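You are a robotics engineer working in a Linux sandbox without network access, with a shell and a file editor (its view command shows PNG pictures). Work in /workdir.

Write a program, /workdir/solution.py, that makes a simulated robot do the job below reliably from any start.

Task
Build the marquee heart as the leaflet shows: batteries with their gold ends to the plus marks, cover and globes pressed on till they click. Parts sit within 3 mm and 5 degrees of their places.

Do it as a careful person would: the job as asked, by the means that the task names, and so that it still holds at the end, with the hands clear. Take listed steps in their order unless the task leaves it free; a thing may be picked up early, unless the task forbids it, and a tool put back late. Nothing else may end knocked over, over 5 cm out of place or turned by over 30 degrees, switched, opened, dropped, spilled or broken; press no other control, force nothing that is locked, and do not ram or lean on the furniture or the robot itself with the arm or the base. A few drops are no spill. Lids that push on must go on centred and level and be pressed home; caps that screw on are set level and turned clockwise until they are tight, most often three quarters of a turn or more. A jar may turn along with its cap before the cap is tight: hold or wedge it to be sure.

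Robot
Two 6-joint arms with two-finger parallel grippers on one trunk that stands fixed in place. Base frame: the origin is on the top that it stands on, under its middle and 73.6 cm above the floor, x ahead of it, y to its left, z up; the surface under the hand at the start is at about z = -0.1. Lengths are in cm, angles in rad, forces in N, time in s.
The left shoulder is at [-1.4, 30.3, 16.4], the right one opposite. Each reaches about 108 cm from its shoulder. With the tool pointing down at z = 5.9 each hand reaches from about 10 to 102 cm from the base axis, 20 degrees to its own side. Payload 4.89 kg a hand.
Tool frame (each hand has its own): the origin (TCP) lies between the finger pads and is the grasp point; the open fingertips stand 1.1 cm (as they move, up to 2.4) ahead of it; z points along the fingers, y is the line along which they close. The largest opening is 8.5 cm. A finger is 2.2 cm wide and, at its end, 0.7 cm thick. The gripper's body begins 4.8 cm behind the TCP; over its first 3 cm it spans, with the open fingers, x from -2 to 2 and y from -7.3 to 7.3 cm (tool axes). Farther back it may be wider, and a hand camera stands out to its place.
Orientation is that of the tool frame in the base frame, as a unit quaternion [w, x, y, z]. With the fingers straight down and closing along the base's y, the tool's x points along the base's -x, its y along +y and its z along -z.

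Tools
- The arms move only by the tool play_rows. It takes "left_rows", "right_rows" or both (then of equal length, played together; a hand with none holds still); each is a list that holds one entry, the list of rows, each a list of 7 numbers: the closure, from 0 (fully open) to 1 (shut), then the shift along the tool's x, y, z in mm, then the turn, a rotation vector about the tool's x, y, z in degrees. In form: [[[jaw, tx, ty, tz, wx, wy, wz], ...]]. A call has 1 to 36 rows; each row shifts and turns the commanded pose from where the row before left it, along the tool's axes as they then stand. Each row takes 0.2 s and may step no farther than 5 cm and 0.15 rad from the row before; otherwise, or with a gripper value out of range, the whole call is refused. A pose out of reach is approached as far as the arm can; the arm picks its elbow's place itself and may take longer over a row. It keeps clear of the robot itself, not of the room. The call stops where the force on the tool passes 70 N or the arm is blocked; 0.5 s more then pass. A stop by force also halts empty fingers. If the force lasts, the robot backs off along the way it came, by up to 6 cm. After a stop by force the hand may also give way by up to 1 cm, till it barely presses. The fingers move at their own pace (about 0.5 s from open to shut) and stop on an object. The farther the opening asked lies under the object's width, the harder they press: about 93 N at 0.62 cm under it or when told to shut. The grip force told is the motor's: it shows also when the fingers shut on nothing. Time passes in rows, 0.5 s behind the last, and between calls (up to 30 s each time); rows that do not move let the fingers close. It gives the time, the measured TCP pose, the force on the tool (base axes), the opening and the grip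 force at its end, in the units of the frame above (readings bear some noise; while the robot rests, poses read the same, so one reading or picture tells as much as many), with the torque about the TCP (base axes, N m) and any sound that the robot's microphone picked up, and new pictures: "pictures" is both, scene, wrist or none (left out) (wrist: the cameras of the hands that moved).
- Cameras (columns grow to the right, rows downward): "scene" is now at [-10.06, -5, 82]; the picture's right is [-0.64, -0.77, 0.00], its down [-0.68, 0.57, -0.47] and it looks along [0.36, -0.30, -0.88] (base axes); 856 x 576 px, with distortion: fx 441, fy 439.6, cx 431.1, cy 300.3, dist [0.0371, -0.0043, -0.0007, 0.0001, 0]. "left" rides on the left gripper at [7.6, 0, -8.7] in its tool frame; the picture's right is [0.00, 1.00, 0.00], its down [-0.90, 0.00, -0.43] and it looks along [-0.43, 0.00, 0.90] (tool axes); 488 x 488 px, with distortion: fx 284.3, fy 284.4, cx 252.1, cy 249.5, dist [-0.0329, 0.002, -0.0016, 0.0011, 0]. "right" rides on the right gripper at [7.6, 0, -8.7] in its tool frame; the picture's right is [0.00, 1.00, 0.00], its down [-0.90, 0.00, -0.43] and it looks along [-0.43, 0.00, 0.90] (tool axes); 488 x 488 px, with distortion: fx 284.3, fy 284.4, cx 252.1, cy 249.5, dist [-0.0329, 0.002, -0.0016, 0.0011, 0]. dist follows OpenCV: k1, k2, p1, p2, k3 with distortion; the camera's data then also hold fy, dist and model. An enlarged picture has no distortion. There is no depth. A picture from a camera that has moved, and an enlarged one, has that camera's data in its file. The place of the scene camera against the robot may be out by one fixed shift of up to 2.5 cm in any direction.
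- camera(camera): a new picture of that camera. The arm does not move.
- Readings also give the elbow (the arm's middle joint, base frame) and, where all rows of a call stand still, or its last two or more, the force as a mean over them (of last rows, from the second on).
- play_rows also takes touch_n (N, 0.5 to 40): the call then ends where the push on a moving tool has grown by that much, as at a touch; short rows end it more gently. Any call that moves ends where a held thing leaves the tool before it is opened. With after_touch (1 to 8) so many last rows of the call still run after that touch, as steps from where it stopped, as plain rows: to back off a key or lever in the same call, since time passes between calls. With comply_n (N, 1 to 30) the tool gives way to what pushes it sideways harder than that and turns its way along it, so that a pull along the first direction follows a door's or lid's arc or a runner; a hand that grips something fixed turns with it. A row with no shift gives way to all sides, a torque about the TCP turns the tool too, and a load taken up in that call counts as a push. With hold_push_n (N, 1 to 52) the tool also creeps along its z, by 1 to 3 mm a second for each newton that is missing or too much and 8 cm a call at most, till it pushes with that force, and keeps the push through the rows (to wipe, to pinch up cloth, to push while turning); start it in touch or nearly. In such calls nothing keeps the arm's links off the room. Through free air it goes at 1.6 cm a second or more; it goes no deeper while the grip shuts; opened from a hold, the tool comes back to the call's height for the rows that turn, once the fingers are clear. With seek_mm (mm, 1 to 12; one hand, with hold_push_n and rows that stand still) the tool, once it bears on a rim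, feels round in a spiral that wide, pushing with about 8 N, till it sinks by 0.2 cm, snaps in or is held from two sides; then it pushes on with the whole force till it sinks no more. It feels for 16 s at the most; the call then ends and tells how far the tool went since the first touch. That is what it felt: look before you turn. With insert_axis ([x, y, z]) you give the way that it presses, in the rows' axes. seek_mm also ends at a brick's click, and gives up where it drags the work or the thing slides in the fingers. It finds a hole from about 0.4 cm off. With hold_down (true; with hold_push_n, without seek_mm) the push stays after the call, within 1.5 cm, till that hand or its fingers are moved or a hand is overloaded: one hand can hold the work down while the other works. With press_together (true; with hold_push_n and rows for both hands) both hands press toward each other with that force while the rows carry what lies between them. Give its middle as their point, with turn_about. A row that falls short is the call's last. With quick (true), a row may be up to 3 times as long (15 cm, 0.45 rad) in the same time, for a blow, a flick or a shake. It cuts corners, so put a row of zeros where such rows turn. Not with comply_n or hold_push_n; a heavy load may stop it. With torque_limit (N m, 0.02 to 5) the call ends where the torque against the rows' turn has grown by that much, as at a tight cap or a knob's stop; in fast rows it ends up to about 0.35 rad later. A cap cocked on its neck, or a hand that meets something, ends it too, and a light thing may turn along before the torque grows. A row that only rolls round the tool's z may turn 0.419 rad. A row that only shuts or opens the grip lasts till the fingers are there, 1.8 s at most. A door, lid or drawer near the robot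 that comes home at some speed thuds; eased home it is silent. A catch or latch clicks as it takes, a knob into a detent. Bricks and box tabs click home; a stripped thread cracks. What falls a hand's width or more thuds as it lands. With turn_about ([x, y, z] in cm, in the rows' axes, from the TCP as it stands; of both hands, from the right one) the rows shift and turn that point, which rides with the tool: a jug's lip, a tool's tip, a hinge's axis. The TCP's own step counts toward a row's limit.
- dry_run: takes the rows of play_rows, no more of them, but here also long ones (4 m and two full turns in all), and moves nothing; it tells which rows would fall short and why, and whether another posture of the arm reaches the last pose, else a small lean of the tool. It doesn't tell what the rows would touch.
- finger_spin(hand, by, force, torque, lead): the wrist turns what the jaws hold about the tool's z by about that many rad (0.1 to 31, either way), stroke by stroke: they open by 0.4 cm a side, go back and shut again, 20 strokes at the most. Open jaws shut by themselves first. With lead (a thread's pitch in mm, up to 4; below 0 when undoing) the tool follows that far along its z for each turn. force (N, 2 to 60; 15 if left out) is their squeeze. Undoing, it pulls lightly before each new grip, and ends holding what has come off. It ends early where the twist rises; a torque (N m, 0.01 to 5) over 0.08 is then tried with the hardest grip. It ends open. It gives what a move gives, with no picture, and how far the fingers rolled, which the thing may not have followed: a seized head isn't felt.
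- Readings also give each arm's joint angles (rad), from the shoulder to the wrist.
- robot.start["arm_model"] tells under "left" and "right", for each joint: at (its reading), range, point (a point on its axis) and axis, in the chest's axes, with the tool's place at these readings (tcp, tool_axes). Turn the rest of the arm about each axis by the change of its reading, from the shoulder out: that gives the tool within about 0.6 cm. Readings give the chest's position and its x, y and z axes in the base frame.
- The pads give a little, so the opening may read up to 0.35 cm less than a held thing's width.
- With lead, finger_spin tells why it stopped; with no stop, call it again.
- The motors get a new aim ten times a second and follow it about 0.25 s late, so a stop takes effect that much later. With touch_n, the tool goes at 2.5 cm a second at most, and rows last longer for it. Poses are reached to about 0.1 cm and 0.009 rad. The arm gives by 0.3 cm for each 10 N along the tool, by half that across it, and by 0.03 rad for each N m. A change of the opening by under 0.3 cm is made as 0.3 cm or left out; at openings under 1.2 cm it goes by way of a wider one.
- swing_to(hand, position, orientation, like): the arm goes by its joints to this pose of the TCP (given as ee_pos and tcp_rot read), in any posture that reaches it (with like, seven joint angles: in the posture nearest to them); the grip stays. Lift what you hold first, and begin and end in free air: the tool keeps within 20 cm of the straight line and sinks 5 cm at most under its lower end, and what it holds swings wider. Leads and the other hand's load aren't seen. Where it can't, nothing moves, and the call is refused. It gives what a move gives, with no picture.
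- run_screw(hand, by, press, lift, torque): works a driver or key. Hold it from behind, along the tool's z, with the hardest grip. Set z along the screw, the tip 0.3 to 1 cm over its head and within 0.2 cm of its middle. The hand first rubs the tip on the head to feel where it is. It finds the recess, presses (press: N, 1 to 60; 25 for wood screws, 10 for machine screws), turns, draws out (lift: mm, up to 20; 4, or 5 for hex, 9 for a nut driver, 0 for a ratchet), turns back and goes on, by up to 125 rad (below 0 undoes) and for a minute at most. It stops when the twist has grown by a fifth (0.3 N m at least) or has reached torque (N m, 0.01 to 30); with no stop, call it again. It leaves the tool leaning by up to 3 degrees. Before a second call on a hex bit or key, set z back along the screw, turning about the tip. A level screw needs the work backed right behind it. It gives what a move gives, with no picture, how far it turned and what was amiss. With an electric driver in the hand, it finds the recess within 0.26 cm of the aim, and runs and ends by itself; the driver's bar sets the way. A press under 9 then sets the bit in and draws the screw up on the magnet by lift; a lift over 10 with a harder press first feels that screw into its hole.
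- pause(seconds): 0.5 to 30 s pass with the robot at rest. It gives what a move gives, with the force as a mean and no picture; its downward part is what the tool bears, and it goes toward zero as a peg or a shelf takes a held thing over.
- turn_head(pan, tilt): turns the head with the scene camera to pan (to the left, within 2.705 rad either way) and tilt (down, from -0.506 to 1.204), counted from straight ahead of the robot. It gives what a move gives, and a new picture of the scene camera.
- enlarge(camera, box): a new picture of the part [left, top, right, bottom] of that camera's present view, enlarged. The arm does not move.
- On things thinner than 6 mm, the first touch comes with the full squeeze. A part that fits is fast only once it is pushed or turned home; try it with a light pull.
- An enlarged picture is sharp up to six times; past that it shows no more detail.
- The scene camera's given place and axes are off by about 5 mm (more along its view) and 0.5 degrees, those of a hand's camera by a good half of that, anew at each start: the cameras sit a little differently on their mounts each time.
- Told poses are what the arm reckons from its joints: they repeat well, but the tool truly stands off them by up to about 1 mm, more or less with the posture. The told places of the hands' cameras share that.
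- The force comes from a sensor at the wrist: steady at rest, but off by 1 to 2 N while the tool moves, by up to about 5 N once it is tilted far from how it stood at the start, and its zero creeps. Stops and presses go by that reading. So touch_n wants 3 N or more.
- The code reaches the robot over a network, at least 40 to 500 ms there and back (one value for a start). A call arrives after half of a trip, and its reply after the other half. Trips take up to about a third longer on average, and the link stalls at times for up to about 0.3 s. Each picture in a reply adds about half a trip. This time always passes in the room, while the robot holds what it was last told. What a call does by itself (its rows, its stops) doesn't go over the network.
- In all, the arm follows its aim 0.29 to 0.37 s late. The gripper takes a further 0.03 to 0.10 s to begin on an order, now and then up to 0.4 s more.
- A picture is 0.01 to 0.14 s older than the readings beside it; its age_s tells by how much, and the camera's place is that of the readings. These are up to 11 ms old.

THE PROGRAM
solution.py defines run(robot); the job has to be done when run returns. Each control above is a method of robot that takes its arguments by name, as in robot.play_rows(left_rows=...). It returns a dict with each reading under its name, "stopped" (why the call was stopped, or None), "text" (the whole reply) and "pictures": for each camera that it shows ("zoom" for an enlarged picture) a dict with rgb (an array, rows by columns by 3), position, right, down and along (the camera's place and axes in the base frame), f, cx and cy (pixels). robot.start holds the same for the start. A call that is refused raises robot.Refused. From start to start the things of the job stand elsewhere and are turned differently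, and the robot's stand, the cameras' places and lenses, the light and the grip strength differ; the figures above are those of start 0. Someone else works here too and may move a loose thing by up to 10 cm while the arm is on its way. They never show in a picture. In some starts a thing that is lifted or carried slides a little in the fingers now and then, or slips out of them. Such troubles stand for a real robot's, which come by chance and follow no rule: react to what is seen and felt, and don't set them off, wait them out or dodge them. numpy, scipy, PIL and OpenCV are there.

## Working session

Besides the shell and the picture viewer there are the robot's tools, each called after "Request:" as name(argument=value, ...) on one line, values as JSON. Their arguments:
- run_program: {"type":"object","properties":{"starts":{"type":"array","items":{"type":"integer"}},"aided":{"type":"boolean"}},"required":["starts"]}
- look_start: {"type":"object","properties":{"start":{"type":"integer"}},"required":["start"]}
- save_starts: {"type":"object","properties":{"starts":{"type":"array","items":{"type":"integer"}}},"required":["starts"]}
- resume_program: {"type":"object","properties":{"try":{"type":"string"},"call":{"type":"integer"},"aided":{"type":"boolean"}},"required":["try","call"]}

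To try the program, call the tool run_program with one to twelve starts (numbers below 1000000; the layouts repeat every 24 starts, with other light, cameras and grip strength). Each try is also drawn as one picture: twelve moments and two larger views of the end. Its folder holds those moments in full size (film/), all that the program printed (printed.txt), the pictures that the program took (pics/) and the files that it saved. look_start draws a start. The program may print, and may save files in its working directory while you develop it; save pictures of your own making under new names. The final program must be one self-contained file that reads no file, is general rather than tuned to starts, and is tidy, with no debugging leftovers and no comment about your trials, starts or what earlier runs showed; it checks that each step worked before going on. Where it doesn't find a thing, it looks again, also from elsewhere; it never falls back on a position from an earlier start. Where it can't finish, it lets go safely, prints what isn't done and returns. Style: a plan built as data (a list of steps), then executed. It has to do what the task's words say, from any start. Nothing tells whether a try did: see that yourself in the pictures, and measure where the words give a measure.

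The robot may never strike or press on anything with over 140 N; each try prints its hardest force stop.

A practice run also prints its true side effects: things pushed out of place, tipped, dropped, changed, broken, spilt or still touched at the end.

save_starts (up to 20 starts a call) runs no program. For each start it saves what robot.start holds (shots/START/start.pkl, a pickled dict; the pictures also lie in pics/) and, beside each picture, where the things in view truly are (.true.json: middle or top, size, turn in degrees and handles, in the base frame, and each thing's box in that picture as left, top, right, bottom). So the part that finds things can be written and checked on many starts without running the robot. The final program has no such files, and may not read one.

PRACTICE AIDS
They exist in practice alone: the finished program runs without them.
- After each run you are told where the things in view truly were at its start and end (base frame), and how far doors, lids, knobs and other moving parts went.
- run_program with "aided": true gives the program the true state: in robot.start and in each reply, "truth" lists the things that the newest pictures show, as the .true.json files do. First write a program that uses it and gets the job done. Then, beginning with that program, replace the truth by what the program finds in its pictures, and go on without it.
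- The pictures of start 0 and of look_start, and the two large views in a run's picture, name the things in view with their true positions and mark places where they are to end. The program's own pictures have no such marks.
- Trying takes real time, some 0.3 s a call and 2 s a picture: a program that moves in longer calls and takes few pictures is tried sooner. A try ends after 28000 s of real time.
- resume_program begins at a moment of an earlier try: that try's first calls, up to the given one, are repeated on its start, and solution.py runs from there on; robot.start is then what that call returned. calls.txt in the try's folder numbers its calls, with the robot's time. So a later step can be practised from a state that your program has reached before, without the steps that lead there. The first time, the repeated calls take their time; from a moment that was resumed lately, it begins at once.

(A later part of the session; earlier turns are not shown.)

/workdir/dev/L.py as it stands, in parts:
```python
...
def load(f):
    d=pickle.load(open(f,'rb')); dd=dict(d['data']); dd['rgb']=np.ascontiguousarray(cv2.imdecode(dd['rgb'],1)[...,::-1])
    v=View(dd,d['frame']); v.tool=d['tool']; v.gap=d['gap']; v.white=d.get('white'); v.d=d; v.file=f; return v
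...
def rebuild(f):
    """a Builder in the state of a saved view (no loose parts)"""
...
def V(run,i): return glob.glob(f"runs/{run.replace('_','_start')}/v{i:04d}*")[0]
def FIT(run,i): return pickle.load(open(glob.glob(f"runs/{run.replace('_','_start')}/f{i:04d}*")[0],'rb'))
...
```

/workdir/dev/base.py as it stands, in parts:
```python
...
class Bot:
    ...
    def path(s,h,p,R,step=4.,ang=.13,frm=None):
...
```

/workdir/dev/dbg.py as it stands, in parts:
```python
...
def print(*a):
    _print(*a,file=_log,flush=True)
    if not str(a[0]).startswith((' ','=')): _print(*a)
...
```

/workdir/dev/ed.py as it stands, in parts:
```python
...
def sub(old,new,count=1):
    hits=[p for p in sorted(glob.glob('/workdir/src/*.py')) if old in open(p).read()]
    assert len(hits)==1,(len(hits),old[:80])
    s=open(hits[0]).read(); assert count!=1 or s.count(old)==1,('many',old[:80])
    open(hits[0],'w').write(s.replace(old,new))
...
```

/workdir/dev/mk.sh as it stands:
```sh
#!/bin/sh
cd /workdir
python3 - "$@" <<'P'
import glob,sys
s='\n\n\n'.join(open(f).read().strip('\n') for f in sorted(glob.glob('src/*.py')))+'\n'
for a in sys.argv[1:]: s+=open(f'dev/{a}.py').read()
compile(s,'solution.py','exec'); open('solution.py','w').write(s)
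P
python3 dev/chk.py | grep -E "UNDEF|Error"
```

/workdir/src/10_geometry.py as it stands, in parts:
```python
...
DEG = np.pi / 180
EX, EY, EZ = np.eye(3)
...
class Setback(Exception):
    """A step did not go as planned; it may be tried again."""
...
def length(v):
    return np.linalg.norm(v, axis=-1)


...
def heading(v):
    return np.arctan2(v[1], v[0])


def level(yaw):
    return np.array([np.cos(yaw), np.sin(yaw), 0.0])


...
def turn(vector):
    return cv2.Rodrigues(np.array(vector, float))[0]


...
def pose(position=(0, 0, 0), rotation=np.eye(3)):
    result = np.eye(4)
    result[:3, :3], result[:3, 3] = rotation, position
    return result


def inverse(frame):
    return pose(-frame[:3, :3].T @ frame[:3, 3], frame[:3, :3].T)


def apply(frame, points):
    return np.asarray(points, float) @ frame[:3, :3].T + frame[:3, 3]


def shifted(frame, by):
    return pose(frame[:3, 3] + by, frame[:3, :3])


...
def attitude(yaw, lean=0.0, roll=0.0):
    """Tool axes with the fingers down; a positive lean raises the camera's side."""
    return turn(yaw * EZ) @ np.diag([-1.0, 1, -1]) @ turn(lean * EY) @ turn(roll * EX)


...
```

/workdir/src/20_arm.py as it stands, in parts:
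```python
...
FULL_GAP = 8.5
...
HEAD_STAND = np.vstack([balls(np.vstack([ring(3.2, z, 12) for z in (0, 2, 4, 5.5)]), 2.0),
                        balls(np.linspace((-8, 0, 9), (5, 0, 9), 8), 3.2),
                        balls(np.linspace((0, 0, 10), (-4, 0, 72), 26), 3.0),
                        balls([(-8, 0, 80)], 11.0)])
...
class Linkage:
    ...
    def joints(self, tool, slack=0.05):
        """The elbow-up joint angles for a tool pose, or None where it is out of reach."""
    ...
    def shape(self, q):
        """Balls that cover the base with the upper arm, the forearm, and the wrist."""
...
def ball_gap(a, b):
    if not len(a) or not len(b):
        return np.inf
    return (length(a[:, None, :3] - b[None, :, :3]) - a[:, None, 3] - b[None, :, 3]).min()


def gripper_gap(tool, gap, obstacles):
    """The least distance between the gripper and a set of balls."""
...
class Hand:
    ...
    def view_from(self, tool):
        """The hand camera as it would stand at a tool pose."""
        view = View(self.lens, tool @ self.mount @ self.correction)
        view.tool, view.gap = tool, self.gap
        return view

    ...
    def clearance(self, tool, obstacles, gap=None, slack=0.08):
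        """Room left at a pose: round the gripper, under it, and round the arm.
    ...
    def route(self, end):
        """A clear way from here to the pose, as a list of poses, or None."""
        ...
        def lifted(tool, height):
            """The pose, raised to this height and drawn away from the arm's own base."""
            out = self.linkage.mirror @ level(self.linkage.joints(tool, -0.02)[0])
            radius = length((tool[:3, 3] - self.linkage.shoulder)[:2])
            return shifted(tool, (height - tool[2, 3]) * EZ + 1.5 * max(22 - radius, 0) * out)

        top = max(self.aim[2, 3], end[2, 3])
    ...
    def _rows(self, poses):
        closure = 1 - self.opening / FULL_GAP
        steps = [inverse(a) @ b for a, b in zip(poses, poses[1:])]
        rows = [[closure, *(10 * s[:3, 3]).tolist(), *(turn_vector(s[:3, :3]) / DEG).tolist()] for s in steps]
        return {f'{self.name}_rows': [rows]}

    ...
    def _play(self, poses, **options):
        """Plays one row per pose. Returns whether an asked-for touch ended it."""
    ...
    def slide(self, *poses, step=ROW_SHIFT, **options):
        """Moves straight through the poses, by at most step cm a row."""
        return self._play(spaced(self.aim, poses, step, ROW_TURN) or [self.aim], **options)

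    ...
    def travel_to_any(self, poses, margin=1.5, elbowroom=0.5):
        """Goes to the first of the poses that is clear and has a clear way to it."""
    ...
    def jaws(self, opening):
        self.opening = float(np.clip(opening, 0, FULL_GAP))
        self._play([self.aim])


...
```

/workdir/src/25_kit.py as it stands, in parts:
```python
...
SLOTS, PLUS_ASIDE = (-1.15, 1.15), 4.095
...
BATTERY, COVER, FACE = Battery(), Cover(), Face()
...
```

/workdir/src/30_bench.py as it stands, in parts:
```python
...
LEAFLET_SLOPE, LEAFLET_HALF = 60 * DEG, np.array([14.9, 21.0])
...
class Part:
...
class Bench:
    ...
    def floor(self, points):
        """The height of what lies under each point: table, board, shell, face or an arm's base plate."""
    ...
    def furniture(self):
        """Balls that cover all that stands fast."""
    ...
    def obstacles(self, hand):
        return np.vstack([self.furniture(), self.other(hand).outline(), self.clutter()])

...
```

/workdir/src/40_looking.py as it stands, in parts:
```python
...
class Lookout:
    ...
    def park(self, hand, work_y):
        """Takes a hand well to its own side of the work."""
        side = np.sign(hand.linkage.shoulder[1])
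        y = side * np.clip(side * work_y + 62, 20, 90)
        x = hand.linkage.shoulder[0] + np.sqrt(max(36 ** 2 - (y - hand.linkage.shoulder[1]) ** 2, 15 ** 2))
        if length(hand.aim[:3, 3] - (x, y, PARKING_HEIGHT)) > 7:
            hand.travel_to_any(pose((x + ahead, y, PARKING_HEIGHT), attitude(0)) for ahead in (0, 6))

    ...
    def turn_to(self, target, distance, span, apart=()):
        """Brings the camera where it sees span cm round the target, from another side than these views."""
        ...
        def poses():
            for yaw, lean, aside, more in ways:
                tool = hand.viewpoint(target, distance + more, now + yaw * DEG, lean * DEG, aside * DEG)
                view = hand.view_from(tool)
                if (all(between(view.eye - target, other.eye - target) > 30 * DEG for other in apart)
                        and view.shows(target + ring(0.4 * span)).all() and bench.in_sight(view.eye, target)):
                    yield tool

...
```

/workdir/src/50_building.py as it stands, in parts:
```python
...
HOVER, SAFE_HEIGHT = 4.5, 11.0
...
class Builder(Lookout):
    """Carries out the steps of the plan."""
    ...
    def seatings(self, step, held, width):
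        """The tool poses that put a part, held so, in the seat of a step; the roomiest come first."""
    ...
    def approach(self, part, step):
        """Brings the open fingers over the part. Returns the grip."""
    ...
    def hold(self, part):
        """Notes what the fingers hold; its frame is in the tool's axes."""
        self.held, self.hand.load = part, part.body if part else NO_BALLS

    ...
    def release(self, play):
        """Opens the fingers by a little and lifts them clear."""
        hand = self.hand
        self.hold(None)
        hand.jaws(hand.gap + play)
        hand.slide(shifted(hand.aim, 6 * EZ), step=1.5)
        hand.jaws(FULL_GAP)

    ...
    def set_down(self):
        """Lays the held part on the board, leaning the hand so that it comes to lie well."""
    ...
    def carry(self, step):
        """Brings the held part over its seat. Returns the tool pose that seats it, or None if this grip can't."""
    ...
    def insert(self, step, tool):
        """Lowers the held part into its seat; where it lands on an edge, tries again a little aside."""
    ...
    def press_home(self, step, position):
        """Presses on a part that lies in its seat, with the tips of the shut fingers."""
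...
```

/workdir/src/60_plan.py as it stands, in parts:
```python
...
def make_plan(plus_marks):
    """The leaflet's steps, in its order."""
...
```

```bash
cd /workdir && cat > dev/a.py <<'P'
from L import *
B,v=rebuild(V('019_37',74)); b=B.bench; h=B.hand
f=FIT('019_37',74)['frame']
B.hold(Part(BATTERY,inverse(v.tool)@f,True)); h.opening=0; h.reply['right_finger_gap']=v.gap
print(v.gap, h.linkage.shoulder, b.kit[:3,3], heading(b.kit[:3,0])/DEG)
for sg in (1,-1):
  b.plus_marks=[np.array([x,sg*4.095,.42]) for x in SLOTS]
  for st in make_plan(b.plus_marks)[:2]:
    o=B.seatings(st,B.held.frame,h.gap+.2)
    for seat in st.kind.seatings(b.kit@st.seat,B.held.frame):
        t=seat@inverse(B.held.frame)
        print(sg,st.name,len(o),h.linkage.joints(t),np.array(h.clearance(t,b.obstacles(h),h.gap+.4)),np.array(h.clearance(shifted(t,2.5*EZ),b.obstacles(h))), h.route(shifted(t,2.5*EZ)) is not None)
P
python3 dev/a.py; sed -n 48,58p runs/019_start37/calls.txt | cut -c1-200
```

```text
1.43 [  5.99 -42.01  16.41] [ 31.22 -48.77   0.72] -4.197147143995379
1 battery 1 1 [-0.83 -0.42  2.75  2.33  1.58 -2.33] [0.24 0.58 0.57] [1.12 2.83 2.36] False
1 battery 2 1 [-0.76 -0.31  2.7   2.39  1.58 -2.26] [0.24 0.57 2.17] [1.12 2.82 3.78] True
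-1 battery 1 1 [-0.84 -0.42  2.74  2.31  1.56  0.8 ] [0.24 0.58 0.73] [1.12 2.83 2.53] False
-1 battery 2 1 [-0.77 -0.32  2.7   2.37  1.56  0.87] [0.24 0.57 2.32] [1.12 2.82 3.93] True
48 79.5 s play_rows
49 80.9 s play_rows
50 82.6 s play_rows
51 82.9 s enlarge
52 92.3 s play_rows
53 93.5 s play_rows
54 95.2 s play_rows
55 98.7 s play_rows
56 100.1 s play_rows
57 102.0 s play_rows
58 103.5 s play_rows
```

```bash
cd /workdir && cat >> dev/a.py <<'P'
print(h.linkage.limits)
st=make_plan(b.plus_marks)[0]
t=B.seatings(st,B.held.frame,h.gap+.2)[0]
ob=b.obstacles(h)
def parts(tool):
    q=h.linkage.joints(tool,0)
    if q is None: return None
    root,forearm,wrist=h.linkage.shape(q); gap=h.gap
    return np.array([wrist[:,2].min()-10.5,ball_gap(wrist,root)-2.5,gripper_gap(tool,gap,root)-1.8,gripper_gap(tool,gap,forearm)]),q
for z in (0,2.5,4,6,8,10,14,18,25):
    e=shifted(t,z*EZ); print(z,np.array(h.clearance(e,ob,slack=0)),parts(e))
print(h.aim[:3,3],np.array(h.clearance(h.aim,ob,slack=0)),parts(h.aim))
P
python3 dev/a.py | tail -17
```

```text
-1 battery 2 1 [-0.77 -0.32  2.7   2.37  1.56  0.87] [0.24 0.57 2.32] [1.12 2.82 3.93] True
[[-2.97  2.97]
 [-1.66  1.95]
 [ 0.03  2.86]
 [-1.15  4.76]
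 [-2.97  2.97]
 [-3.05  3.05]]
0 [-0.46  0.33  0.73] (array([ 8.83,  0.73,  5.15, 11.04]), array([-0.84, -0.42,  2.74,  2.31,  1.56,  0.8 ]))
2.5 [1.12 2.83 2.53] (array([11.33,  2.53,  5.14, 11.04]), array([-0.84, -0.51,  2.7 ,  2.17,  1.56,  0.8 ]))
4 [2.53 4.33 2.86] (array([12.83,  3.67,  5.13, 11.04]), array([-0.84, -0.56,  2.67,  2.1 ,  1.56,  0.8 ]))
6 [3.58 6.33 1.34] (array([14.83,  5.26,  5.25, 11.04]), array([-0.84, -0.6 ,  2.62,  2.01,  1.56,  0.8 ]))
8 [5.06 8.33 0.16] (array([16.83,  6.75,  5.66, 11.04]), array([-0.84, -0.64,  2.58,  1.93,  1.56,  0.8 ]))
10 [ 6.78 10.33 -0.7 ] (array([18.83,  8.28,  6.34, 11.04]), array([-0.84, -0.67,  2.53,  1.86,  1.56,  0.8 ]))
14 [10.49 14.33 -1.68] (array([22.83, 11.26,  7.68, 11.04]), array([-0.84, -0.7 ,  2.44,  1.73,  1.56,  0.8 ]))
18 [  inf 18.33 -2.08] (array([26.83, 14.1 ,  9.47, 11.04]), array([-0.84, -0.72,  2.34,  1.61,  1.56,  0.8 ]))
25 [  inf 25.33 -1.87] (array([33.83, 18.54, 13.52, 11.04]), array([-0.84, -0.71,  2.16,  1.44,  1.56,  0.8 ]))
[ 40.36 -32.24   7.83] [3.95 4.44 9.57] (array([12.53, 10.56, 15.12,  9.57]), array([-0.1 , -0.13,  2.44,  2.31,  1.58, -0.38]))
```

```bash
cd /workdir && cat > dev/b.py <<'P'
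from L import *
import json
for n in range(24):
    st=pickle.load(open(f'shots/{n}/start.pkl','rb'))
    th={}
    for f in glob.glob(f'shots/{n}/pics/*.true.json'):
        j=json.load(open(f)); j=j if isinstance(j,list) else j.get('things',j)
        for t in j: th[t['name']]=t
    if n==0: print(list(th.items())[:3])
    sh=[np.add(st['chest position'],st['arm_model'][h]['point'][0]) for h in ('left','right')]
    s=[t for k,t in th.items() if 'shell' in k]
    p=np.array(s[0].get('middle',s[0].get('top')))
    print(n,sh[0],sh[1],p,s[0].get('turn'),'dR %.1f dL %.1f'%(length((p-sh[1])[:2]),length((p-sh[0])[:2])))
P
python3 dev/b.py
```

```text
[('heart face', {'name': 'heart face', 'centre': [31.7, -13.7, 2.7], 'size': [23.1, 20.5, 2.4], 'yaw': -31.0, 'tilt': 5, 'foot_top_z': [0.4, 5.1], 'box': [29, -12, 240, 156]}), ('battery', {'name': 'battery', 'centre': [24.1, -63.4, 1.5], 'size': [4.9, 1.4, 1.5], 'yaw': 89.0, 'tilt': 2, 'foot_top_z': [0.8, 2.3]}), ('battery cover', {'name': 'battery cover', 'centre': [22.4, -73.6, 1.3], 'size': [6.5, 5.2, 1.0], 'yaw': -17.0, 'tilt': 0, 'foot_top_z': [0.8, 1.8]})]Traceback (most recent call last):
  File "/workdir/dev/b.py", line 12, in <module>
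    p=np.array(s[0].get('middle',s[0].get('top')))
               ~^^^
IndexError: list index out of range
```

```bash
cd /workdir && cat > dev/b.py <<'P'
from L import *
import json
LAY={}
for n in range(24):
    st=pickle.load(open(f'shots/{n}/start.pkl','rb'))
    th=[]
    for f in glob.glob(f'shots/{n}/pics/*.true.json'):
        j=json.load(open(f)); j=j if isinstance(j,list) else j.get('things',j)
        for t in j:
            if not any(t['name']==u['name'] and t.get('centre')==u.get('centre') for u in th): th.append(t)
    if n==0: print([(t['name'],t.get('centre'),t.get('yaw')) for t in th])
    sh=[np.add(st['chest position'],st['arm_model'][h]['point'][0]) for h in ('left','right')]
    s=[t for t in th if 'heart' in t['name'] and 'face' not in t['name']][0]
    p=np.array(s['centre'])
    print(n,sh[0][:2],sh[1][:2],p,s.get('yaw'),'dR %.1f dL %.1f'%(length((p-sh[1])[:2]),length((p-sh[0])[:2])))
P
python3 dev/b.py
```

```text
[('heart face', [31.7, -13.7, 2.7], -31.0), ('battery', [5.4, -75.6, 0.7], 130.0), ('battery', [24.1, -63.4, 1.5], 89.0), ('battery cover', [22.4, -73.6, 1.3], -17.0), ('bulb globe', [36.2, -73.1, 1.9], 6.0), ('bulb globe', [28.4, -62.0, 1.9], 22.0), ('bulb globe', [45.4, -54.8, 1.9], -32.0), ('bulb globe', [27.7, -81.9, 1.9], -94.0), ('bulb globe', [32.3, -69.6, 2.1], -92.0), ('bulb globe', [44.5, -87.6, 1.9], -180.0), ('bulb globe', [48.6, -81.8, 1.0], -50.0), ('bulb globe', [33.2, -92.4, 0.9], -142.0), ('bulb globe', [38.3, -62.9, 1.9], -153.0)]Traceback (most recent call last):
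  File "/workdir/dev/b.py", line 13, in <module>
    s=[t for t in th if 'heart' in t['name'] and 'face' not in t['name']][0]
      ~~~~~~~~~~~~~~~~~~~~~~~~~~~~~~~~~~~~~~~~~~~~~~~~~~~~~~~~~~~~~~~~~~~^^^
IndexError: list index out of range
```

```bash
cd /workdir && cat > dev/b.py <<'P'
from L import *
import json
LAY={}
for d in sorted(glob.glob('runs/01[1-9]_start*')):
    if not os.path.isdir(d): continue
    n=int(d.split('start')[1])%24
    fs=sorted(glob.glob(d+'/v*_survey.pkl'))
    if fs: LAY[n]=fs[0]
pickle.dump(LAY,open('dev/lay.pkl','wb'))
for n in range(24):
    st=pickle.load(open(f'shots/{n}/start.pkl','rb'))
    sh=[np.add(st['chest position'],st['arm_model'][h]['point'][0]) for h in ('left','right')]
    if n not in LAY: print(n,sh[0][:2],sh[1][:2]); continue
    d=pickle.load(open(LAY[n],'rb')); k=d['kit']; p=k[:3,3]
    print(n,sh[0][:2],sh[1][:2],p,'yaw %.0f'%(heading(k[:3,0])/DEG),'dR %.1f dL %.1f'%(length((p-sh[1])[:2]),length((p-sh[0])[:2])),LAY[n][5:18])
P
python3 dev/b.py
```

```text
0 [ 5.99 42.  ] [  5.99 -42.  ] [ 32.25 -46.9    0.77] yaw -2 dR 26.7 dL 92.7 013_start0/v0
1 [ 6.01 42.01] [  6.01 -41.99] [ 33.03 -45.18  -0.13] yaw -2 dR 27.2 dL 91.3 014_start25/v
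2 [ 6.02 42.  ] [  6.02 -42.  ] [ 41.51 -43.25   0.63] yaw 6 dR 35.5 dL 92.3 015_start26/v
3 [ 5.98 42.01] [  5.98 -41.99] [35.05  9.71  0.05] yaw 1 dR 59.3 dL 43.5 013_start3/v0
4 [ 6. 42.] [  6. -42.] [ 31.22 -46.77   0.12] yaw -4 dR 25.7 dL 92.3 015_start28/v
5 [ 6.   41.98] [  6.   -42.02] [ 43.35 -42.05   0.93] yaw 6 dR 37.4 dL 92.0 015_start29/v
6 [ 5.99 42.01] [  5.99 -41.99] [33.49 10.54  0.45] yaw 1 dR 59.3 dL 41.8 014_start30/v
7 [ 6.01 42.01] [  6.01 -41.99] [ 30.69 -50.01   0.42] yaw -6 dR 25.9 dL 95.3 019_start31/v
8 [ 6.   42.01] [  6.   -41.99] [ 35.86 -41.29   0.23] yaw -1 dR 29.9 dL 88.5 018_start32/v
9 [ 6.   42.01] [  6.   -41.99] [ 33.9  -42.28   0.52] yaw -4 dR 27.9 dL 88.8 015_start33/v
10 [ 5.99 42.  ] [  5.99 -42.  ] [ 35.4  -40.77   0.84] yaw -1 dR 29.4 dL 87.8 015_start58/v
11 [ 6. 42.] [  6. -42.] [ 34.41 -47.79   0.04] yaw -1 dR 29.0 dL 94.2 019_start35/v
12 [ 6.01 41.99] [  6.01 -42.01] [ 37.19 -46.93   0.54] yaw -0 dR 31.6 dL 94.2 019_start36/v
13 [ 5.99 41.99] [  5.99 -42.01] [ 31.22 -48.77   0.72] yaw -4 dR 26.1 dL 94.2 019_start37/v
14 [ 6.   41.99] [  6.   -42.01] [ 33.64 -44.39   0.08] yaw -5 dR 27.7 dL 90.7 019_start38/v
15 [ 6.   41.99] [  6.   -42.01] [ 37.65 -45.32   0.74] yaw 1 dR 31.8 dL 92.9 015_start39/v
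16 [ 6.01 41.98] [  6.01 -42.02] [38.33  4.65  0.7 ] yaw 2 dR 56.8 dL 49.4 018_start40/v
17 [ 5.99 42.  ] [  5.99 -42.  ] [ 37.12 -45.96   0.51] yaw 2 dR 31.4 dL 93.3 019_start41/v
18 [ 5.99 42.  ] [  5.99 -42.  ] [32.96  4.4  -0.08] yaw -5 dR 53.7 dL 46.3 014_start42/v
19 [ 5.99 42.  ] [  5.99 -42.  ] [ 31.06 -43.34   0.24] yaw -6 dR 25.1 dL 88.9 019_start43/v
20 [ 5.99 42.01] [  5.99 -41.99] [ 37.5  -45.11  -0.08] yaw 3 dR 31.7 dL 92.6 019_start44/v
21 [ 6.   42.01] [  6.   -41.99] [ 36.59 -45.81   0.44] yaw 2 dR 30.8 dL 93.0 019_start45/v
22 [ 6. 42.] [  6. -42.] [ 34.17 -41.5    0.8 ] yaw -3 dR 28.2 dL 88.1 018_start46/v
23 [ 6.   41.99] [  6.   -42.01] [ 31.83 -45.94   0.39] yaw -3 dR 26.1 dL 91.6 019_start47/v
```

```bash
cd /workdir && cat dev/ed.py && cat > dev/t.py <<'P'
from ed import *
sub('20_arm','''            """The pose, raised to this height and drawn away from the arm's own base."""
            out = self.linkage.mirror @ level(self.linkage.joints(tool, -0.02)[0])
            radius = length((tool[:3, 3] - self.linkage.shoulder)[:2])
            return shifted(tool, (height - tool[2, 3]) * EZ + 1.5 * max(22 - radius, 0) * out)
''','''            """The pose, raised to this height and drawn outward as far as the arm needs for room."""
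            out = self.linkage.mirror @ level(self.linkage.joints(tool, -0.02)[0])
            least = 1.5 * max(22 - length((tool[:3, 3] - self.linkage.shoulder)[:2]), 0)
            options = [shifted(tool, (height - tool[2, 3]) * EZ + (least + more) * out) for more in (0, 2, 4, 7, 11)]
            return max(options, key=lambda option: min(self.clearance(option, obstacles, slack=0.0)[2], 1.5))
''')
P
python3 dev/t.py
cat > dev/mock.py <<'P'
"""Kinematic mock: python3 dev/mock.py seed0 seed1"""
from L import *
import time
def make(rng,lay=None):
    st=pickle.load(open('/workdir/shots/0/start.pkl','rb'))
    B=Builder(NS(start=st,Refused=KeyError)); b=B.bench
    x=rng.choice([rng.uniform(29,32),rng.uniform(29,45)]); y=rng.uniform(-52,-38) if rng.random()<.7 else rng.uniform(2,13); yaw=rng.uniform(-7,7)
    if lay: x,y,yaw=lay
    b.kit=b.board=pose((x,y,rng.uniform(-.2,1)),turn(yaw*DEG*EZ)); b.leaflet=b.kit@pose((23.9,rng.uniform(-6,6),12.5),turn(-LEAFLET_SLOPE*EY))
    sg=rng.choice([-1,1]); b.plus_marks=[np.array([x,s*4.095,.42]) for x,s in zip(SLOTS,(sg,-sg))]
    for h in b.hands:
        h.reply=dict(h.reply); h.allowed=lambda p:True
        def play(poses,h=h,**o):
            q=h.linkage.joints(poses[-1],-.05)
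            if q is None: raise Setback('mock: out of reach')
            h.aim=poses[-1]; h.reply[h.name+'_joint angles']=np.insert(q,2,0)
            if h.opening>0 or not len(h.load): h.reply[h.name+'_finger_gap']=h.opening
            return False
        h._play=play; h.measured=lambda h=h:h.aim
        h.travel_to_any=lambda ps,h=h:h._play([next(ps)]); h.aim=pose(); B.park(h,y); del h.travel_to_any
    return B,(round(x,1),round(y,1),round(yaw))
def somepart(rng,B,kind):
    b=B.bench
    while True:
        if kind is FACE: p=apply(b.board,(rng.uniform(-8,3),rng.uniform(26,34),1.2)); R=turn(rng.uniform(-3.2,3.2)*EZ)
        else:
            p=apply(b.board,(rng.uniform(-16,14),rng.uniform(-45,-15),kind.rest)); R=turn(rng.uniform(-3.2,3.2)*EZ)
            p[2]=b.floor(p)[0]+kind.rest
        part=Part(kind,pose(p,R),True)
        if kind is FACE or ball_gap(part.body,b.furniture())>0.1: return part
def test(seed,lay=None):
    rng=np.random.default_rng(seed); B,lay=make(rng,lay); b=B.bench; bad=[]; t=time.time()
    hands=[b.right] if lay[1]<-20 else [b.hands[seed%2]]
    for h in hands:
      B.hand=h
      for st in make_plan(b.plus_marks):
        part=somepart(rng,B,st.kind); b.loose=[part]
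        try:
            vs=[]
            for _ in range(2):
                if not B.turn_to(part.position,max(20,st.kind.span+2),st.kind.span,vs): raise Setback('study')
                vs.append(h.view_from(h.aim))
            g=B.approach(part,st); h.slide(g.tool); b.loose=[]
            B.hold(Part(st.kind,inverse(g.tool)@g.settling@part.frame,True)); h.opening=0; h.reply[h.name+'_finger_gap']=g.width
            h.slide(shifted(h.aim,HOVER*EZ)); B.check_grip=lambda:None
            n=len(B.seatings(st,B.held.frame,h.gap+.2))
            tool=B.carry(st)
            if tool is None:
                bad.append(f'{st.name}: carry {n} c{g.cost:.1f}'); B.set_down()
            else: h.slide(tool); B.release(.5)
            b.loose=[]; seat=b.kit@st.seat; vs=[]
            for _ in range(2):
                if not B.turn_to(seat[:3,3],max(22,st.kind.span+2),st.kind.span,vs): raise Setback('inspect')
                vs.append(h.view_from(h.aim))
            pressed=[]; B.press=lambda *a:pressed.append(1); B.press_home(st,seat[:3,3])
            if not pressed: raise Setback('press')
            if not B.turn_to(seat[:3,3],max(22,st.kind.span+2),st.kind.span): raise Setback('inspect after press')
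        except Setback as e:
            bad.append(f'{st.name}: {e} {apply(inverse(b.kit),part.position)[:2].round()}'); B.hold(None); h.jaws(FULL_GAP); h._play([pose(apply(b.kit,(5,0,25)),attitude(0))])
        b.fitted[st]=Part(st.kind,b.kit@st.seat,True)
    print(seed,lay,hands[0].name,'%.0fs'%(time.time()-t),bad,flush=True)
if __name__=='__main__':
    for s in range(int(sys.argv[1]),int(sys.argv[2])): test(s)
P
(timeout 550 python3 dev/mock.py 0 12 > /tmp/m1 2>&1 &) ; timeout 550 python3 dev/mock.py 12 24; sleep 15; cat /tmp/m1
```

```text
import glob
def sub(old,new,count=1):
    hits=[p for p in sorted(glob.glob('/workdir/src/*.py')) if old in open(p).read()]
    assert len(hits)==1,(len(hits),old[:80])
    s=open(hits[0]).read(); assert count!=1 or s.count(old)==1,('many',old[:80])
    open(hits[0],'w').write(s.replace(old,new))
def cut(start,end,new):
    hits=[p for p in sorted(glob.glob('/workdir/src/*.py')) if start in open(p).read()]
    assert len(hits)==1,(len(hits),start)
    s=open(hits[0]).read(); assert s.count(start)==1,start; i=s.index(start); j=s.index(end,i+len(start)) if end else len(s)
    open(hits[0],'w').write(s[:i]+new+s[j:])
12 (np.float64(29.8), -47.1, -4) right 30s ['the cover: carry 2 c0.3', 'the face: carry 1 c0.0']
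13 (np.float64(31.6), -50.9, 6) right 21s []
14 (np.float64(31.5), 9.1, 1) left 32s ['white globe 5: the left hand has no room to grip the white globe [-10. -40.]', 'yellow globe 4: carry 23 c0.3']
15 (np.float64(31.1), -44.0, -5) right 37s ['battery 1: carry 0 c1.0', 'white globe 2: carry 18 c0.0']
16 (np.float64(35.9), -43.3, -7) right 21s ['battery 1: carry 0 c2.2']
17 (np.float64(31.5), -49.0, -2) right 25s []
18 (np.float64(40.5), -38.4, 1) right 18s []
19 (np.float64(30.3), -47.7, 3) right 26s ['the cover: carry 2 c0.0', 'the face: carry 1 c0.0', 'white globe 1: carry 18 c0.0']
20 (np.float64(36.4), -46.3, -6) right 22s []
21 (np.float64(31.3), -43.2, 7) right 19s []
22 (np.float64(32.2), -45.6, 7) right 22s []
23 (np.float64(31.1), -42.9, 5) right 23s ['white globe 2: carry 16 c0.0']
0 (np.float64(30.9), -40.6, 6) right 29s ['white globe 2: carry 17 c0.0']
1 (np.float64(30.5), 5.4, -1) right 19s ['the face: carry 1 c0.6']
2 (np.float64(29.8), -43.6, 3) right 25s ['the face: carry 1 c0.0']
3 (np.float64(29.3), -50.7, -1) right 37s ['the face: carry 1 c0.0', 'yellow globe 3: carry 22 c0.0']
4 (np.float64(37.2), -43.5, -2) right 19s ['yellow globe 1: carry 23 c0.0']
5 (np.float64(31.4), -51.2, -2) right 21s []
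6 (np.float64(34.5), -38.2, 2) right 17s []
7 (np.float64(43.4), -47.8, 5) right 18s []
8 (np.float64(30.0), 11.6, -2) left 51s ['the cover: carry 0 c4.2', 'yellow globe 2: the left hand has no room to grip the yellow globe [-13. -27.]', 'yellow globe 3: the left hand has no room to grip the yellow globe [-12. -37.]', 'yellow globe 4: carry 23 c0.3']
9 (np.float64(31.6), 9.9, 6) right 16s ['battery 1: carry 0 c3.7', 'the face: the right hand has no room to grip the face [-5. 27.]']
10 (np.float64(32.3), -44.8, -5) right 30s ['white globe 2: carry 18 c0.0']
11 (np.float64(37.0), -49.9, 6) right 19s []Traceback (most recent call last):
  File "/workdir/dev/t.py", line 2, in <module>
    sub('20_arm','''            """The pose, raised to this height and drawn away from the arm's own base."""
    ~~~^^^^^^^^^^^^^^^^^^^^^^^^^^^^^^^^^^^^^^^^^^^^^^^^^^^^^^^^^^^^^^^^^^^^^^^^^^^^^^^^^^^^^^^^^^^^^^^^^^^^^^
                out = self.linkage.mirror @ level(self.linkage.joints(tool, -0.02)[0])
                ^^^^^^^^^^^^^^^^^^^^^^^^^^^^^^^^^^^^^^^^^^^^^^^^^^^^^^^^^^^^^^^^^^^^^^
    ...<6 lines>...
                return max(options, key=lambda option: min(self.clearance(option, obstacles, slack=0.0)[2], 1.5))
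                ^^^^^^^^^^^^^^^^^^^^^^^^^^^^^^^^^^^^^^^^^^^^^^^^^^^^^^^^^^^^^^^^^^^^^^^^^^^^^^^^^^^^^^^^^^^^^^^^^
    ''')
    ^^^^
  File "/workdir/dev/ed.py", line 4, in sub
    assert len(hits)==1,(len(hits),old[:80])
           ^^^^^^^^^^^^
AssertionError: (0, '20_arm')
```

```bash
cd /workdir && sed -i "s/sub('20_arm',/sub(/" dev/t.py && python3 dev/t.py && cat > dev/mm.sh <<'P'
#!/bin/sh
cd /workdir
timeout 560 python3 dev/mock.py $1 $2 > /tmp/m1 2>&1 &
timeout 560 python3 dev/mock.py $2 $3 > /tmp/m2 2>&1
wait; cat /tmp/m1 /tmp/m2 | grep -v '\[\]$' | sed 's/np.float64//'; cat /tmp/m1 /tmp/m2 | wc -l
P
sh dev/mm.sh 0 12 24
```

```text
0 ((30.9), -40.6, 6) right 32s ['white globe 2: carry 17 c0.0']
1 ((30.5), 5.4, -1) right 21s ['the face: carry 1 c0.6']
4 ((37.2), -43.5, -2) right 18s ['yellow globe 1: carry 23 c0.0']
8 ((30.0), 11.6, -2) left 60s ['the cover: carry 0 c4.2', 'yellow globe 2: the left hand has no room to grip the yellow globe [-13. -27.]', 'yellow globe 3: the left hand has no room to grip the yellow globe [-12. -37.]', 'yellow globe 4: carry 23 c0.3']
9 ((31.6), 9.9, 6) right 19s ['battery 1: carry 0 c3.7', 'the face: the right hand has no room to grip the face [-5. 27.]']
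10 ((32.3), -44.8, -5) right 34s ['white globe 2: carry 18 c0.0']
14 ((31.5), 9.1, 1) left 34s ['yellow globe 4: carry 23 c0.3']
15 ((31.1), -44.0, -5) right 38s ['battery 1: carry 0 c1.0', 'white globe 2: carry 18 c0.0']
16 ((35.9), -43.3, -7) right 22s ['battery 1: carry 0 c2.2']
19 ((30.3), -47.7, 3) right 22s ['white globe 1: carry 18 c0.0']
23 ((31.1), -42.9, 5) right 25s ['white globe 2: carry 16 c0.0']
24
```

```bash
cd /workdir && cat > dev/c.py <<'P'
from mock import *
_c=Builder.carry
def carry(B,st):
    r=_c(B,st); h=B.hand; b=B.bench
    o=B.seatings(st,B.held.frame,h.gap+.2)
    if r is None and o:
        ob=b.obstacles(h)
        print(st.name,'from',apply(inverse(b.kit),h.aim[:3,3]),'q',h.q,'room',np.array(h.clearance(h.aim,ob,slack=0)))
        for t in o[:10]:
            e=shifted(t,st.kind.entry*EZ); print('   q',h.linkage.joints(e),np.array(h.clearance(e,ob)))
        ok=[i for i,t in enumerate(o) if h.route(shifted(t,st.kind.entry*EZ)) is not None]; print('   ok',ok)
        print('   up',[np.array(h.clearance(shifted(h.aim,z*EZ),ob,slack=0)) for z in (2,5,10)])
    return r
Builder.carry=carry
for s in map(int,sys.argv[1:]): test(s)
P
(python3 dev/c.py 0 1 4 > /tmp/c1 &); python3 dev/c.py 14 19 23; sleep 5; cat /tmp/c1
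```

```text
yellow globe 4 from [ -6.39 -30.68   7.32] q [1.04 0.46 1.84 2.61 1.49 2.89] room [0.67 3.75 2.07]
   q [0.46 0.25 1.93 1.94 1.36 0.72] [0.83 1.77 7.58]
   q [0.5  0.28 1.88 1.88 1.42 0.49] [0.83 1.77 7.42]
   q [0.54 0.1  2.3  2.7  1.5  2.92] [ 0.83  1.77 10.67]
   q [ 0.68  0.15  2.21  2.61  1.77 -2.47] [0.83 1.77 9.49]
   q [ 0.71  0.17  2.16  2.51  1.83 -2.18] [0.83 1.77 8.46]
   q [ 0.73  0.2   2.1   2.4   1.87 -1.89] [0.83 1.77 7.5 ]
   q [0.44 0.21 1.99 2.03 1.31 0.96] [0.83 1.77 8.  ]
   q [ 0.73  0.22  2.04  2.27  1.88 -1.61] [0.83 1.77 7.31]
   q [ 0.64  0.13  2.26  2.68  1.69 -2.77] [0.83 1.77 9.61]
   q [0.49 0.09 2.29 2.66 1.41 2.63] [ 0.83  1.77 11.92]
   ok []
   up [array([0.19, 5.75, 2.93]), array([-0.07,  8.75,  4.24]), array([ 2.16, 13.75,  4.63])]
14 (np.float64(31.5), 9.1, 1) left 54s ['yellow globe 4: carry 23 c0.3']
white globe 1 from [ 10.24 -37.49   7.09] q [-1.1   0.33  1.92  2.25  1.57 -0.84] room [3.64 3.75 8.96]
   q [-1.08 -0.72  2.67  1.95  1.57 -1.99] [0.83 1.77 0.2 ]
   q [-1.08 -0.72  2.67  1.95  1.57 -1.73] [0.83 1.77 0.2 ]
   q [-1.08 -0.72  2.67  1.95  1.57  1.15] [0.83 1.77 0.2 ]
   q [-1.08 -0.72  2.67  1.95  1.57  1.41] [0.83 1.77 0.2 ]
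   q [-1.08 -0.72  2.67  1.95  1.57 -2.26] [0.83 1.77 0.2 ]
   q [-1.08 -0.72  2.67  1.95  1.57  0.89] [0.83 1.77 0.2 ]
   q [-1.08 -0.72  2.67  1.95  1.57 -1.47] [0.83 1.77 0.2 ]
   q [-1.08 -0.72  2.67  1.95  1.57 -1.21] [0.83 1.77 0.2 ]
   q [-1.08 -0.72  2.67  1.95  1.57 -0.95] [0.83 1.77 0.2 ]
   q [-1.08 -0.72  2.67  1.95  1.57  1.67] [0.83 1.77 0.2 ]
   ok [0, 1, 2, 3, 4, 5, 6, 7, 8, 9, 10, 11, 12, 13, 14, 15, 16, 17]
   up [array([5.46, 5.75, 8.96]), array([8.32, 8.75, 8.96]), array([13.22, 13.75,  8.96])]
19 (np.float64(30.3), -47.7, 3) right 24s ['white globe 1: carry 18 c0.0']
white globe 2 from [ -4.22 -16.97   7.09] q [-1.17 -0.36  2.62  2.26  1.57 -0.9 ] room [3.52 3.75 5.19]
   q [-0.56 -0.82  2.71  1.88  1.57 -2.76] [0.83 1.77 1.96]
   q [-0.56 -0.82  2.71  1.88  1.57 -2.5 ] [0.83 1.77 2.26]
   q [-0.56 -0.82  2.71  1.88  1.57 -1.45] [0.83 1.77 1.15]
   q [-0.56 -0.82  2.71  1.88  1.57 -1.19] [0.83 1.77 1.02]
   q [-0.56 -0.82  2.71  1.88  1.57 -1.71] [0.83 1.77 1.11]
   q [-0.56 -0.82  2.71  1.88  1.57 -1.98] [0.83 1.77 1.04]
   q [-0.56 -0.82  2.71  1.88  1.57 -0.93] [0.83 1.77 0.65]
   q [-0.56 -0.82  2.71  1.88  1.57 -2.24] [0.83 1.77 1.44]
   q [-0.56 -0.82  2.71  1.88  1.57  1.17] [0.83 1.77 1.04]
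   q [-0.56 -0.82  2.71  1.88  1.57  0.9 ] [0.83 1.77 1.33]
   ok []
   up [array([5.32, 5.75, 6.47]), array([7.63, 8.75, 8.45]), array([11.69, 13.75,  7.21])]
23 (np.float64(31.1), -42.9, 5) right 41s ['white globe 2: carry 16 c0.0']
white globe 2 from [ -4.25 -18.29   7.09] q [-1.15 -0.39  2.61  2.23  1.57 -0.36] room [3.49 3.75 5.24]
   q [-0.45 -0.82  2.69  1.88  1.57 -2.82] [0.83 1.77 2.22]
   q [-0.45 -0.82  2.69  1.88  1.57 -2.56] [0.83 1.77 2.47]
   q [-0.45 -0.82  2.69  1.88  1.57  0.85] [0.83 1.77 1.07]
   q [-0.45 -0.82  2.69  1.88  1.57 -0.99] [0.83 1.77 1.29]
   q [-0.45 -0.82  2.69  1.88  1.57 -2.3 ] [0.83 1.77 1.83]
   q [-0.45 -0.82  2.69  1.88  1.57 -1.25] [0.83 1.77 1.21]
   q [-0.45 -0.82  2.69  1.88  1.57 -1.51] [0.83 1.77 1.46]
   q [-0.45 -0.82  2.69  1.88  1.57  2.94] [0.83 1.77 2.3 ]
   q [-0.45 -0.82  2.69  1.88  1.57  1.11] [0.83 1.77 1.36]
   q [-0.45 -0.82  2.69  1.88  1.57 -2.03] [0.83 1.77 1.36]
   ok []
   up [array([5.3 , 5.75, 6.55]), array([8.15, 8.75, 7.44]), array([12.23, 13.75,  6.32])]
0 (np.float64(30.9), -40.6, 6) right 49s ['white globe 2: carry 17 c0.0']
the face from [-2.46 30.46  8.54] q [ 0.95  0.86  1.06  1.8   0.97 -1.79] room [1.27 4.9  2.63]
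   q [0.96 0.26 2.33 3.15 1.83 0.38] [1.25 5.14 5.66]
   ok []
   up [array([0.54, 6.9 , 2.59]), array([-1.68,  9.9 ,  2.51]), array([-6.48, 14.9 ,  2.49])]
1 (np.float64(30.5), 5.4, -1) right 21s ['the face: carry 1 c0.6']
yellow globe 1 from [ 12.88 -18.47   7.09] q [-0.72  0.17  2.14  2.3   1.57 -0.72] room [3.98 3.75 6.64]
   q [-0.67 -0.69  2.66  1.97  1.57 -1.39] [0.83 1.77 0.12]
   q [-0.67 -0.69  2.66  1.97  1.57  0.18] [0.83 1.77 0.12]
   q [-0.67 -0.69  2.66  1.97  1.57 -0.08] [0.83 1.77 0.12]
   q [-0.67 -0.69  2.66  1.97  1.57 -1.65] [0.83 1.77 0.12]
   q [-0.67 -0.69  2.66  1.97  1.57 -0.61] [0.83 1.77 0.12]
   q [-0.67 -0.69  2.66  1.97  1.57 -0.87] [0.83 1.77 0.12]
   q [-0.67 -0.69  2.66  1.97  1.57 -1.92] [0.83 1.77 0.12]
   q [-0.67 -0.69  2.66  1.97  1.57 -1.13] [0.83 1.77 0.12]
   q [-0.67 -0.69  2.66  1.97  1.57  0.44] [0.83 1.77 0.12]
   q [-0.67 -0.69  2.66  1.97  1.57 -0.34] [0.83 1.77 0.12]
   ok [0, 1, 2, 3, 4, 5, 6, 7, 8, 9, 10, 11, 12, 13, 14, 15, 16, 17, 18, 19, 20, 21, 22]
   up [array([5.35, 5.75, 7.65]), array([6.87, 8.75, 8.9 ]), array([ 9.37, 13.75,  8.9 ])]
4 (np.float64(37.2), -43.5, -2) right 23s ['yellow globe 1: carry 23 c0.0']
```

```bash
cd /workdir && cat dev/x_base.py | head -40; cat > dev/x_dry.py <<'P'

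import pickle
def run(robot):
    B=Builder(robot); h=B.hand; out=[]
    h.travel_to_any([pose((40,-45,30),attitude(0))])
    h.slide(pose((40,-45,24),attitude(0)))
    for y in (-54,-51,-48,-45,-42,-39,-36):
        for z in (7.5,10,14):
            ps=[pose((x,y,z),attitude(0)) for x in [36,*np.arange(33,16,-.5)]]
            r=robot.dry_run(**h._rows([h.aim,*ps]))
            out.append((y,z,[p[0,3] for p in ps],r['text']))
    pickle.dump(out,open('dry.pkl','wb'))
P
sh dev/mk.sh x_dry
```

```text
import numpy as np, cv2
from scipy.spatial.transform import Rotation
np.set_printoptions(precision=2,suppress=True,linewidth=170)
class X:
    def __init__(s,robot,h,jaw=1.0):
        s.h=h; s.r=robot; s.rep=robot.start; s.p0=np.array(s.rep[h+'_ee_pos']); s.R=Rotation.from_quat(np.roll(s.rep[h+'_tcp_rot'],-1)).as_matrix(); s.jaw=jaw; s.snap=False; s.n=0; s.calls=0
        s.show('start')
    def show(s,tag):
        r=s.rep; H=s.h; R=Rotation.from_quat(np.roll(r[H+'_tcp_rot'],-1)).as_matrix()
        h=[l for l in r['text'].split('\n') if l.startswith('heard')]; s.snap|=bool(h)
        print(tag,np.array(r[H+'_ee_pos'])-s.p0,'F',np.array(r[H+'_force']),'M',np.array(r[H+'_moment']),'rot',np.degrees(Rotation.from_matrix(R@s.R.T).as_rotvec()),'gap',r[H+'_finger_gap'],h or '',(r['stopped'] or '')[:150])
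    def go(s,*ds,**k):
        s.calls+=1
        if s.calls>60: raise SystemExit('call limit')
        s.rep=s.r.play_rows(**{s.h+'_rows':[[[s.jaw,*(10*s.R.T@np.array(d,float)).tolist(),0,0,0] for d in ds]]},**k); s.show(str(ds[0])+(str(k) if k else ''))
    def pic(s,box=(190,230,320,360)):
        s.n+=1; cv2.imwrite(f'x{s.n}.png',s.r.enlarge(camera=s.h,box=list(box))['pictures']['zoom']['rgb'][...,::-1])
    @property
    def F(s): return s.rep[s.h+'_force'][2]
```

Request:
run_program(starts=[37])

```text
start 37: the program ran to its end; ended at 12 s after 23 calls; force stops 0; side effects: none; picture: runs/020_start37/film.png
truly, at the start (base frame, cm): heart face middle [26.9, -19.6, 2.5], turned -129.0 degrees; battery middle [15.6, -66.9, 1.5], turned 141.0 degrees; battery middle [27.4, -63.6, 1.5], turned -171.0 degrees; battery cover middle [14.9, -82.1, 1.2], turned -29.0 degrees; bulb globe middle [23.9, -78.1, 1.8], turned -4.0 degrees; bulb globe middle [41.4, -67.2, 1.8], turned 149.0 degrees; bulb globe middle [45.0, -45.1, 1.8], turned -85.0 degrees; bulb globe middle [48.1, -81.9, 0.8], turned 81.0 degrees; bulb globe middle [28.5, -67.7, 1.8], turned 109.0 degrees; bulb globe middle [35.2, -72.9, 1.8], turned -39.0 degrees; bulb globe middle [42.2, -91.2, 1.8], turned -96.0 degrees; bulb globe middle [35.8, -96.3, 0.8], turned 28.0 degrees; bulb globe middle [25.3, -92.2, 0.9], turned -131.0 degrees; bulb globe middle [36.3, -66.2, 1.8], turned 81.0 degrees; blue shorts middle [13.6, 14.6, 3.0], its own corners (two of the hem, then the upper outer ends) [[9.2, 16.3, 0.0], [9.5, 3.5, 0.0], [20.4, 2.3, 0.5], [23.7, 15.1, 0.1]], the middle of its top edge [15.6, 6.7, 0.0], 19% lying open
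truly, at the end (base frame, cm): heart face middle [26.9, -19.6, 2.5], turned -129.0 degrees; battery middle [27.4, -63.6, 1.5], turned -171.0 degrees; bulb globe middle [23.9, -78.1, 1.8], turned -4.0 degrees; bulb globe middle [41.4, -67.2, 1.8], turned 149.0 degrees; bulb globe middle [45.0, -45.1, 1.8], turned -85.0 degrees; bulb globe middle [48.1, -81.9, 0.8], turned 81.0 degrees; bulb globe middle [28.5, -67.7, 1.8], turned 109.0 degrees; bulb globe middle [35.2, -72.9, 1.8], turned -39.0 degrees; bulb globe middle [36.3, -66.2, 1.8], turned 81.0 degrees; marquee heart leaflet middle [57.9, -45.6, 13.1], turned -95.0 degrees; heart shell middle [30.6, -48.8, 3.1], turned -94.0 degrees; project board middle [30.3, -48.7, 0.9], turned -94.0 degrees; blue shorts middle [13.6, 14.6, 3.0], its own corners (two of the hem, then the upper outer ends) [[9.2, 16.3, 0.0], [9.5, 3.5, 0.0], [20.4, 2.3, 0.5], [23.7, 15.1, 0.1]], the middle of its top edge [15.6, 6.7, 0.0], 19% lying open
```

```bash
cd /workdir && cat > dev/d.py <<'P'
from L import *
import re
B,v=rebuild(V('019_37',74)); b=B.bench; h=B.hand; ob=b.obstacles(h)
D=pickle.load(open('runs/020_start37/dry.pkl','rb'))
print(D[4][3][:700])
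for y,z,xs,t in D:
    m=re.search(r'rows? (\d+)',t)
    if not m: print(y,z,t[:80]); continue
    k=int(m.group(1))-1
    def parts(tool):
        q=h.linkage.joints(tool,-.1)
        if q is None: return None
        root,forearm,wrist=h.linkage.shape(q); links=np.vstack([root[root[:,2]>22],forearm,wrist])
        return np.array([ball_gap(links,HEAD_STAND)-3.3,ball_gap(wrist,root)-2.5,gripper_gap(tool,8.5,root)-1.8,q[2]])
    print(y,z,xs[k],parts(pose((xs[k-1],y,z),attitude(0))),t[m.start():m.start()+110].replace('\n',' '))
P
python3 dev/d.py
```

```text
right hand would fall short: row 20, 21, 22, 23, 24, 25, 26, 27, 28, 29, 30, 31, 32, 33, 34, 35 (row 20: the arm would meet the robot's body; short by 0.8 cm and 0.0 rad; no clear posture reaches the last pose from here; it does with the tool turned by [0.0, 0.524, 0.0] rad about the base axes)
-54 7.5 22.5 [-0.64  1.2  -0.05  2.75] row 23, 24, 25, 26, 27, 28, 29, 30, 31, 32, 33, 34, 35 (row 23: the arm would meet the robot's body; short by 
-54 10 23.0 [-1.21  3.54  0.42  2.68] row 22, 23, 24, 25, 26, 27, 28, 29, 30, 31, 32, 33, 34, 35 (row 22: the arm would meet the robot's body; short
-54 14 22.5 [-3.01  6.86 -0.22  2.59] row 23, 24, 25, 26, 27, 28, 29, 30, 31, 32, 33, 34, 35 (row 23: the arm would meet the robot's body; short by 
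-51 7.5 24.0 [-2.04  1.13 -0.19  2.75] row 20, 21, 22, 23, 24, 25, 26, 27, 28, 29, 30, 31, 32, 33, 34, 35 (row 20: the arm would meet the robot's bod
-51 10 24.0 [-3.23  3.38 -0.2   2.69] row 20, 21, 22, 23, 24, 25, 26, 27, 28, 29, 30, 31, 32, 33, 34, 35 (row 20: the arm would meet the robot's bod
-51 14 24.0 [-4.24  6.82 -0.32  2.59] row 20, 21, 22, 23, 24, 25, 26, 27, 28, 29, 30, 31, 32, 33, 34, 35 (row 20: the arm would meet the robot's bod
-48 7.5 25.0 [-4.25  1.09 -0.24  2.75] row 18, 19, 20, 21, 22, 23, 24, 25, 26, 27, 28, 29, 30, 31, 32, 33, 34, 35 (row 18: the arm would meet the rob
-48 10 25.0 [-5.37  3.34 -0.27  2.69] row 18, 19, 20, 21, 22, 23, 24, 25, 26, 27, 28, 29, 30, 31, 32, 33, 34, 35 (row 18: the arm would meet the rob
-48 14 25.0 [-6.4   6.79 -0.38  2.59] row 18, 19, 20, 21, 22, 23, 24, 25, 26, 27, 28, 29, 30, 31, 32, 33, 34, 35 (row 18: the arm would meet the rob
-45 7.5 25.0 [-6.48  0.93 -1.19  2.76] row 18, 19, 20, 21, 22, 23, 24, 25, 26, 27, 28, 29, 30, 31, 32, 33, 34, 35 (row 18: the arm would meet the rob
-45 10 25.0 [-7.26  3.22 -1.01  2.7 ] row 18, 19, 20, 21, 22, 23, 24, 25, 26, 27, 28, 29, 30, 31, 32, 33, 34, 35 (row 18: the arm would meet the rob
-45 14 25.5 [-6.82  6.63 -0.16  2.59] row 17, 18, 19, 20, 21, 22, 23, 24, 25, 26, 27, 28, 29, 30, 31, 32, 33, 34, 35 (row 17: the arm would meet the
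-42 7.5 25.0 [-3.7   0.84 -2.48  2.76] row 18, 19, 20, 21, 22, 23, 24, 25, 26, 27, 28, 29, 30, 31, 32, 33, 34, 35 (row 18: the arm would meet the rob
-42 10 25.5 [-2.95  3.26 -1.74  2.69] row 17, 18, 19, 20, 21, 22, 23, 24, 25, 26, 27, 28, 29, 30, 31, 32, 33, 34, 35 (row 17: the arm would meet the
-42 14 26.0 [-2.24  6.81  0.6   2.59] row 16, 17, 18, 19, 20, 21, 22, 23, 24, 25, 26, 27, 28, 29, 30, 31, 32, 33, 34, 35 (row 16: the arm would meet
-39 7.5 26.5 [ 2.92  1.33 -1.14  2.74] row 15, 16, 17, 18, 19, 20, 21, 22, 23, 24, 25, 26, 27, 28, 29, 30, 31, 32, 33, 34, 35 (row 15: the arm would 
-39 10 26.0 [ 2.77  3.42 -1.51  2.69] row 16, 17, 18, 19, 20, 21, 22, 23, 24, 25, 26, 27, 28, 29, 30, 31, 32, 33, 34, 35 (row 16: the arm would meet
-39 14 24.0 [ 1.21  5.12 -1.29  2.6 ] row 20, 21, 22, 23, 24, 25, 26, 27, 28, 29, 30, 31, 32, 33, 34, 35 (row 20: the arm would meet the robot's bod
-36 7.5 27.0 [ 7.69  1.75 -0.24  2.73] row 14, 15, 16, 17, 18, 19, 20, 21, 22, 23, 24, 25, 26, 27, 28, 29, 30, 31, 32, 33, 34, 35 (row 14: the arm wo
-36 10 26.0 [ 8.08  3.59 -1.25  2.68] row 16, 17, 18, 19, 20, 21, 22, 23, 24, 25, 26, 27, 28, 29, 30, 31, 32, 33, 34, 35 (row 16: the arm would meet
-36 14 23.5 [ 7.85  5.36 -1.52  2.6 ] row 21, 22, 23, 24, 25, 26, 27, 28, 29, 30, 31, 32, 33, 34, 35 (row 21: the arm would meet the robot's body; s
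```

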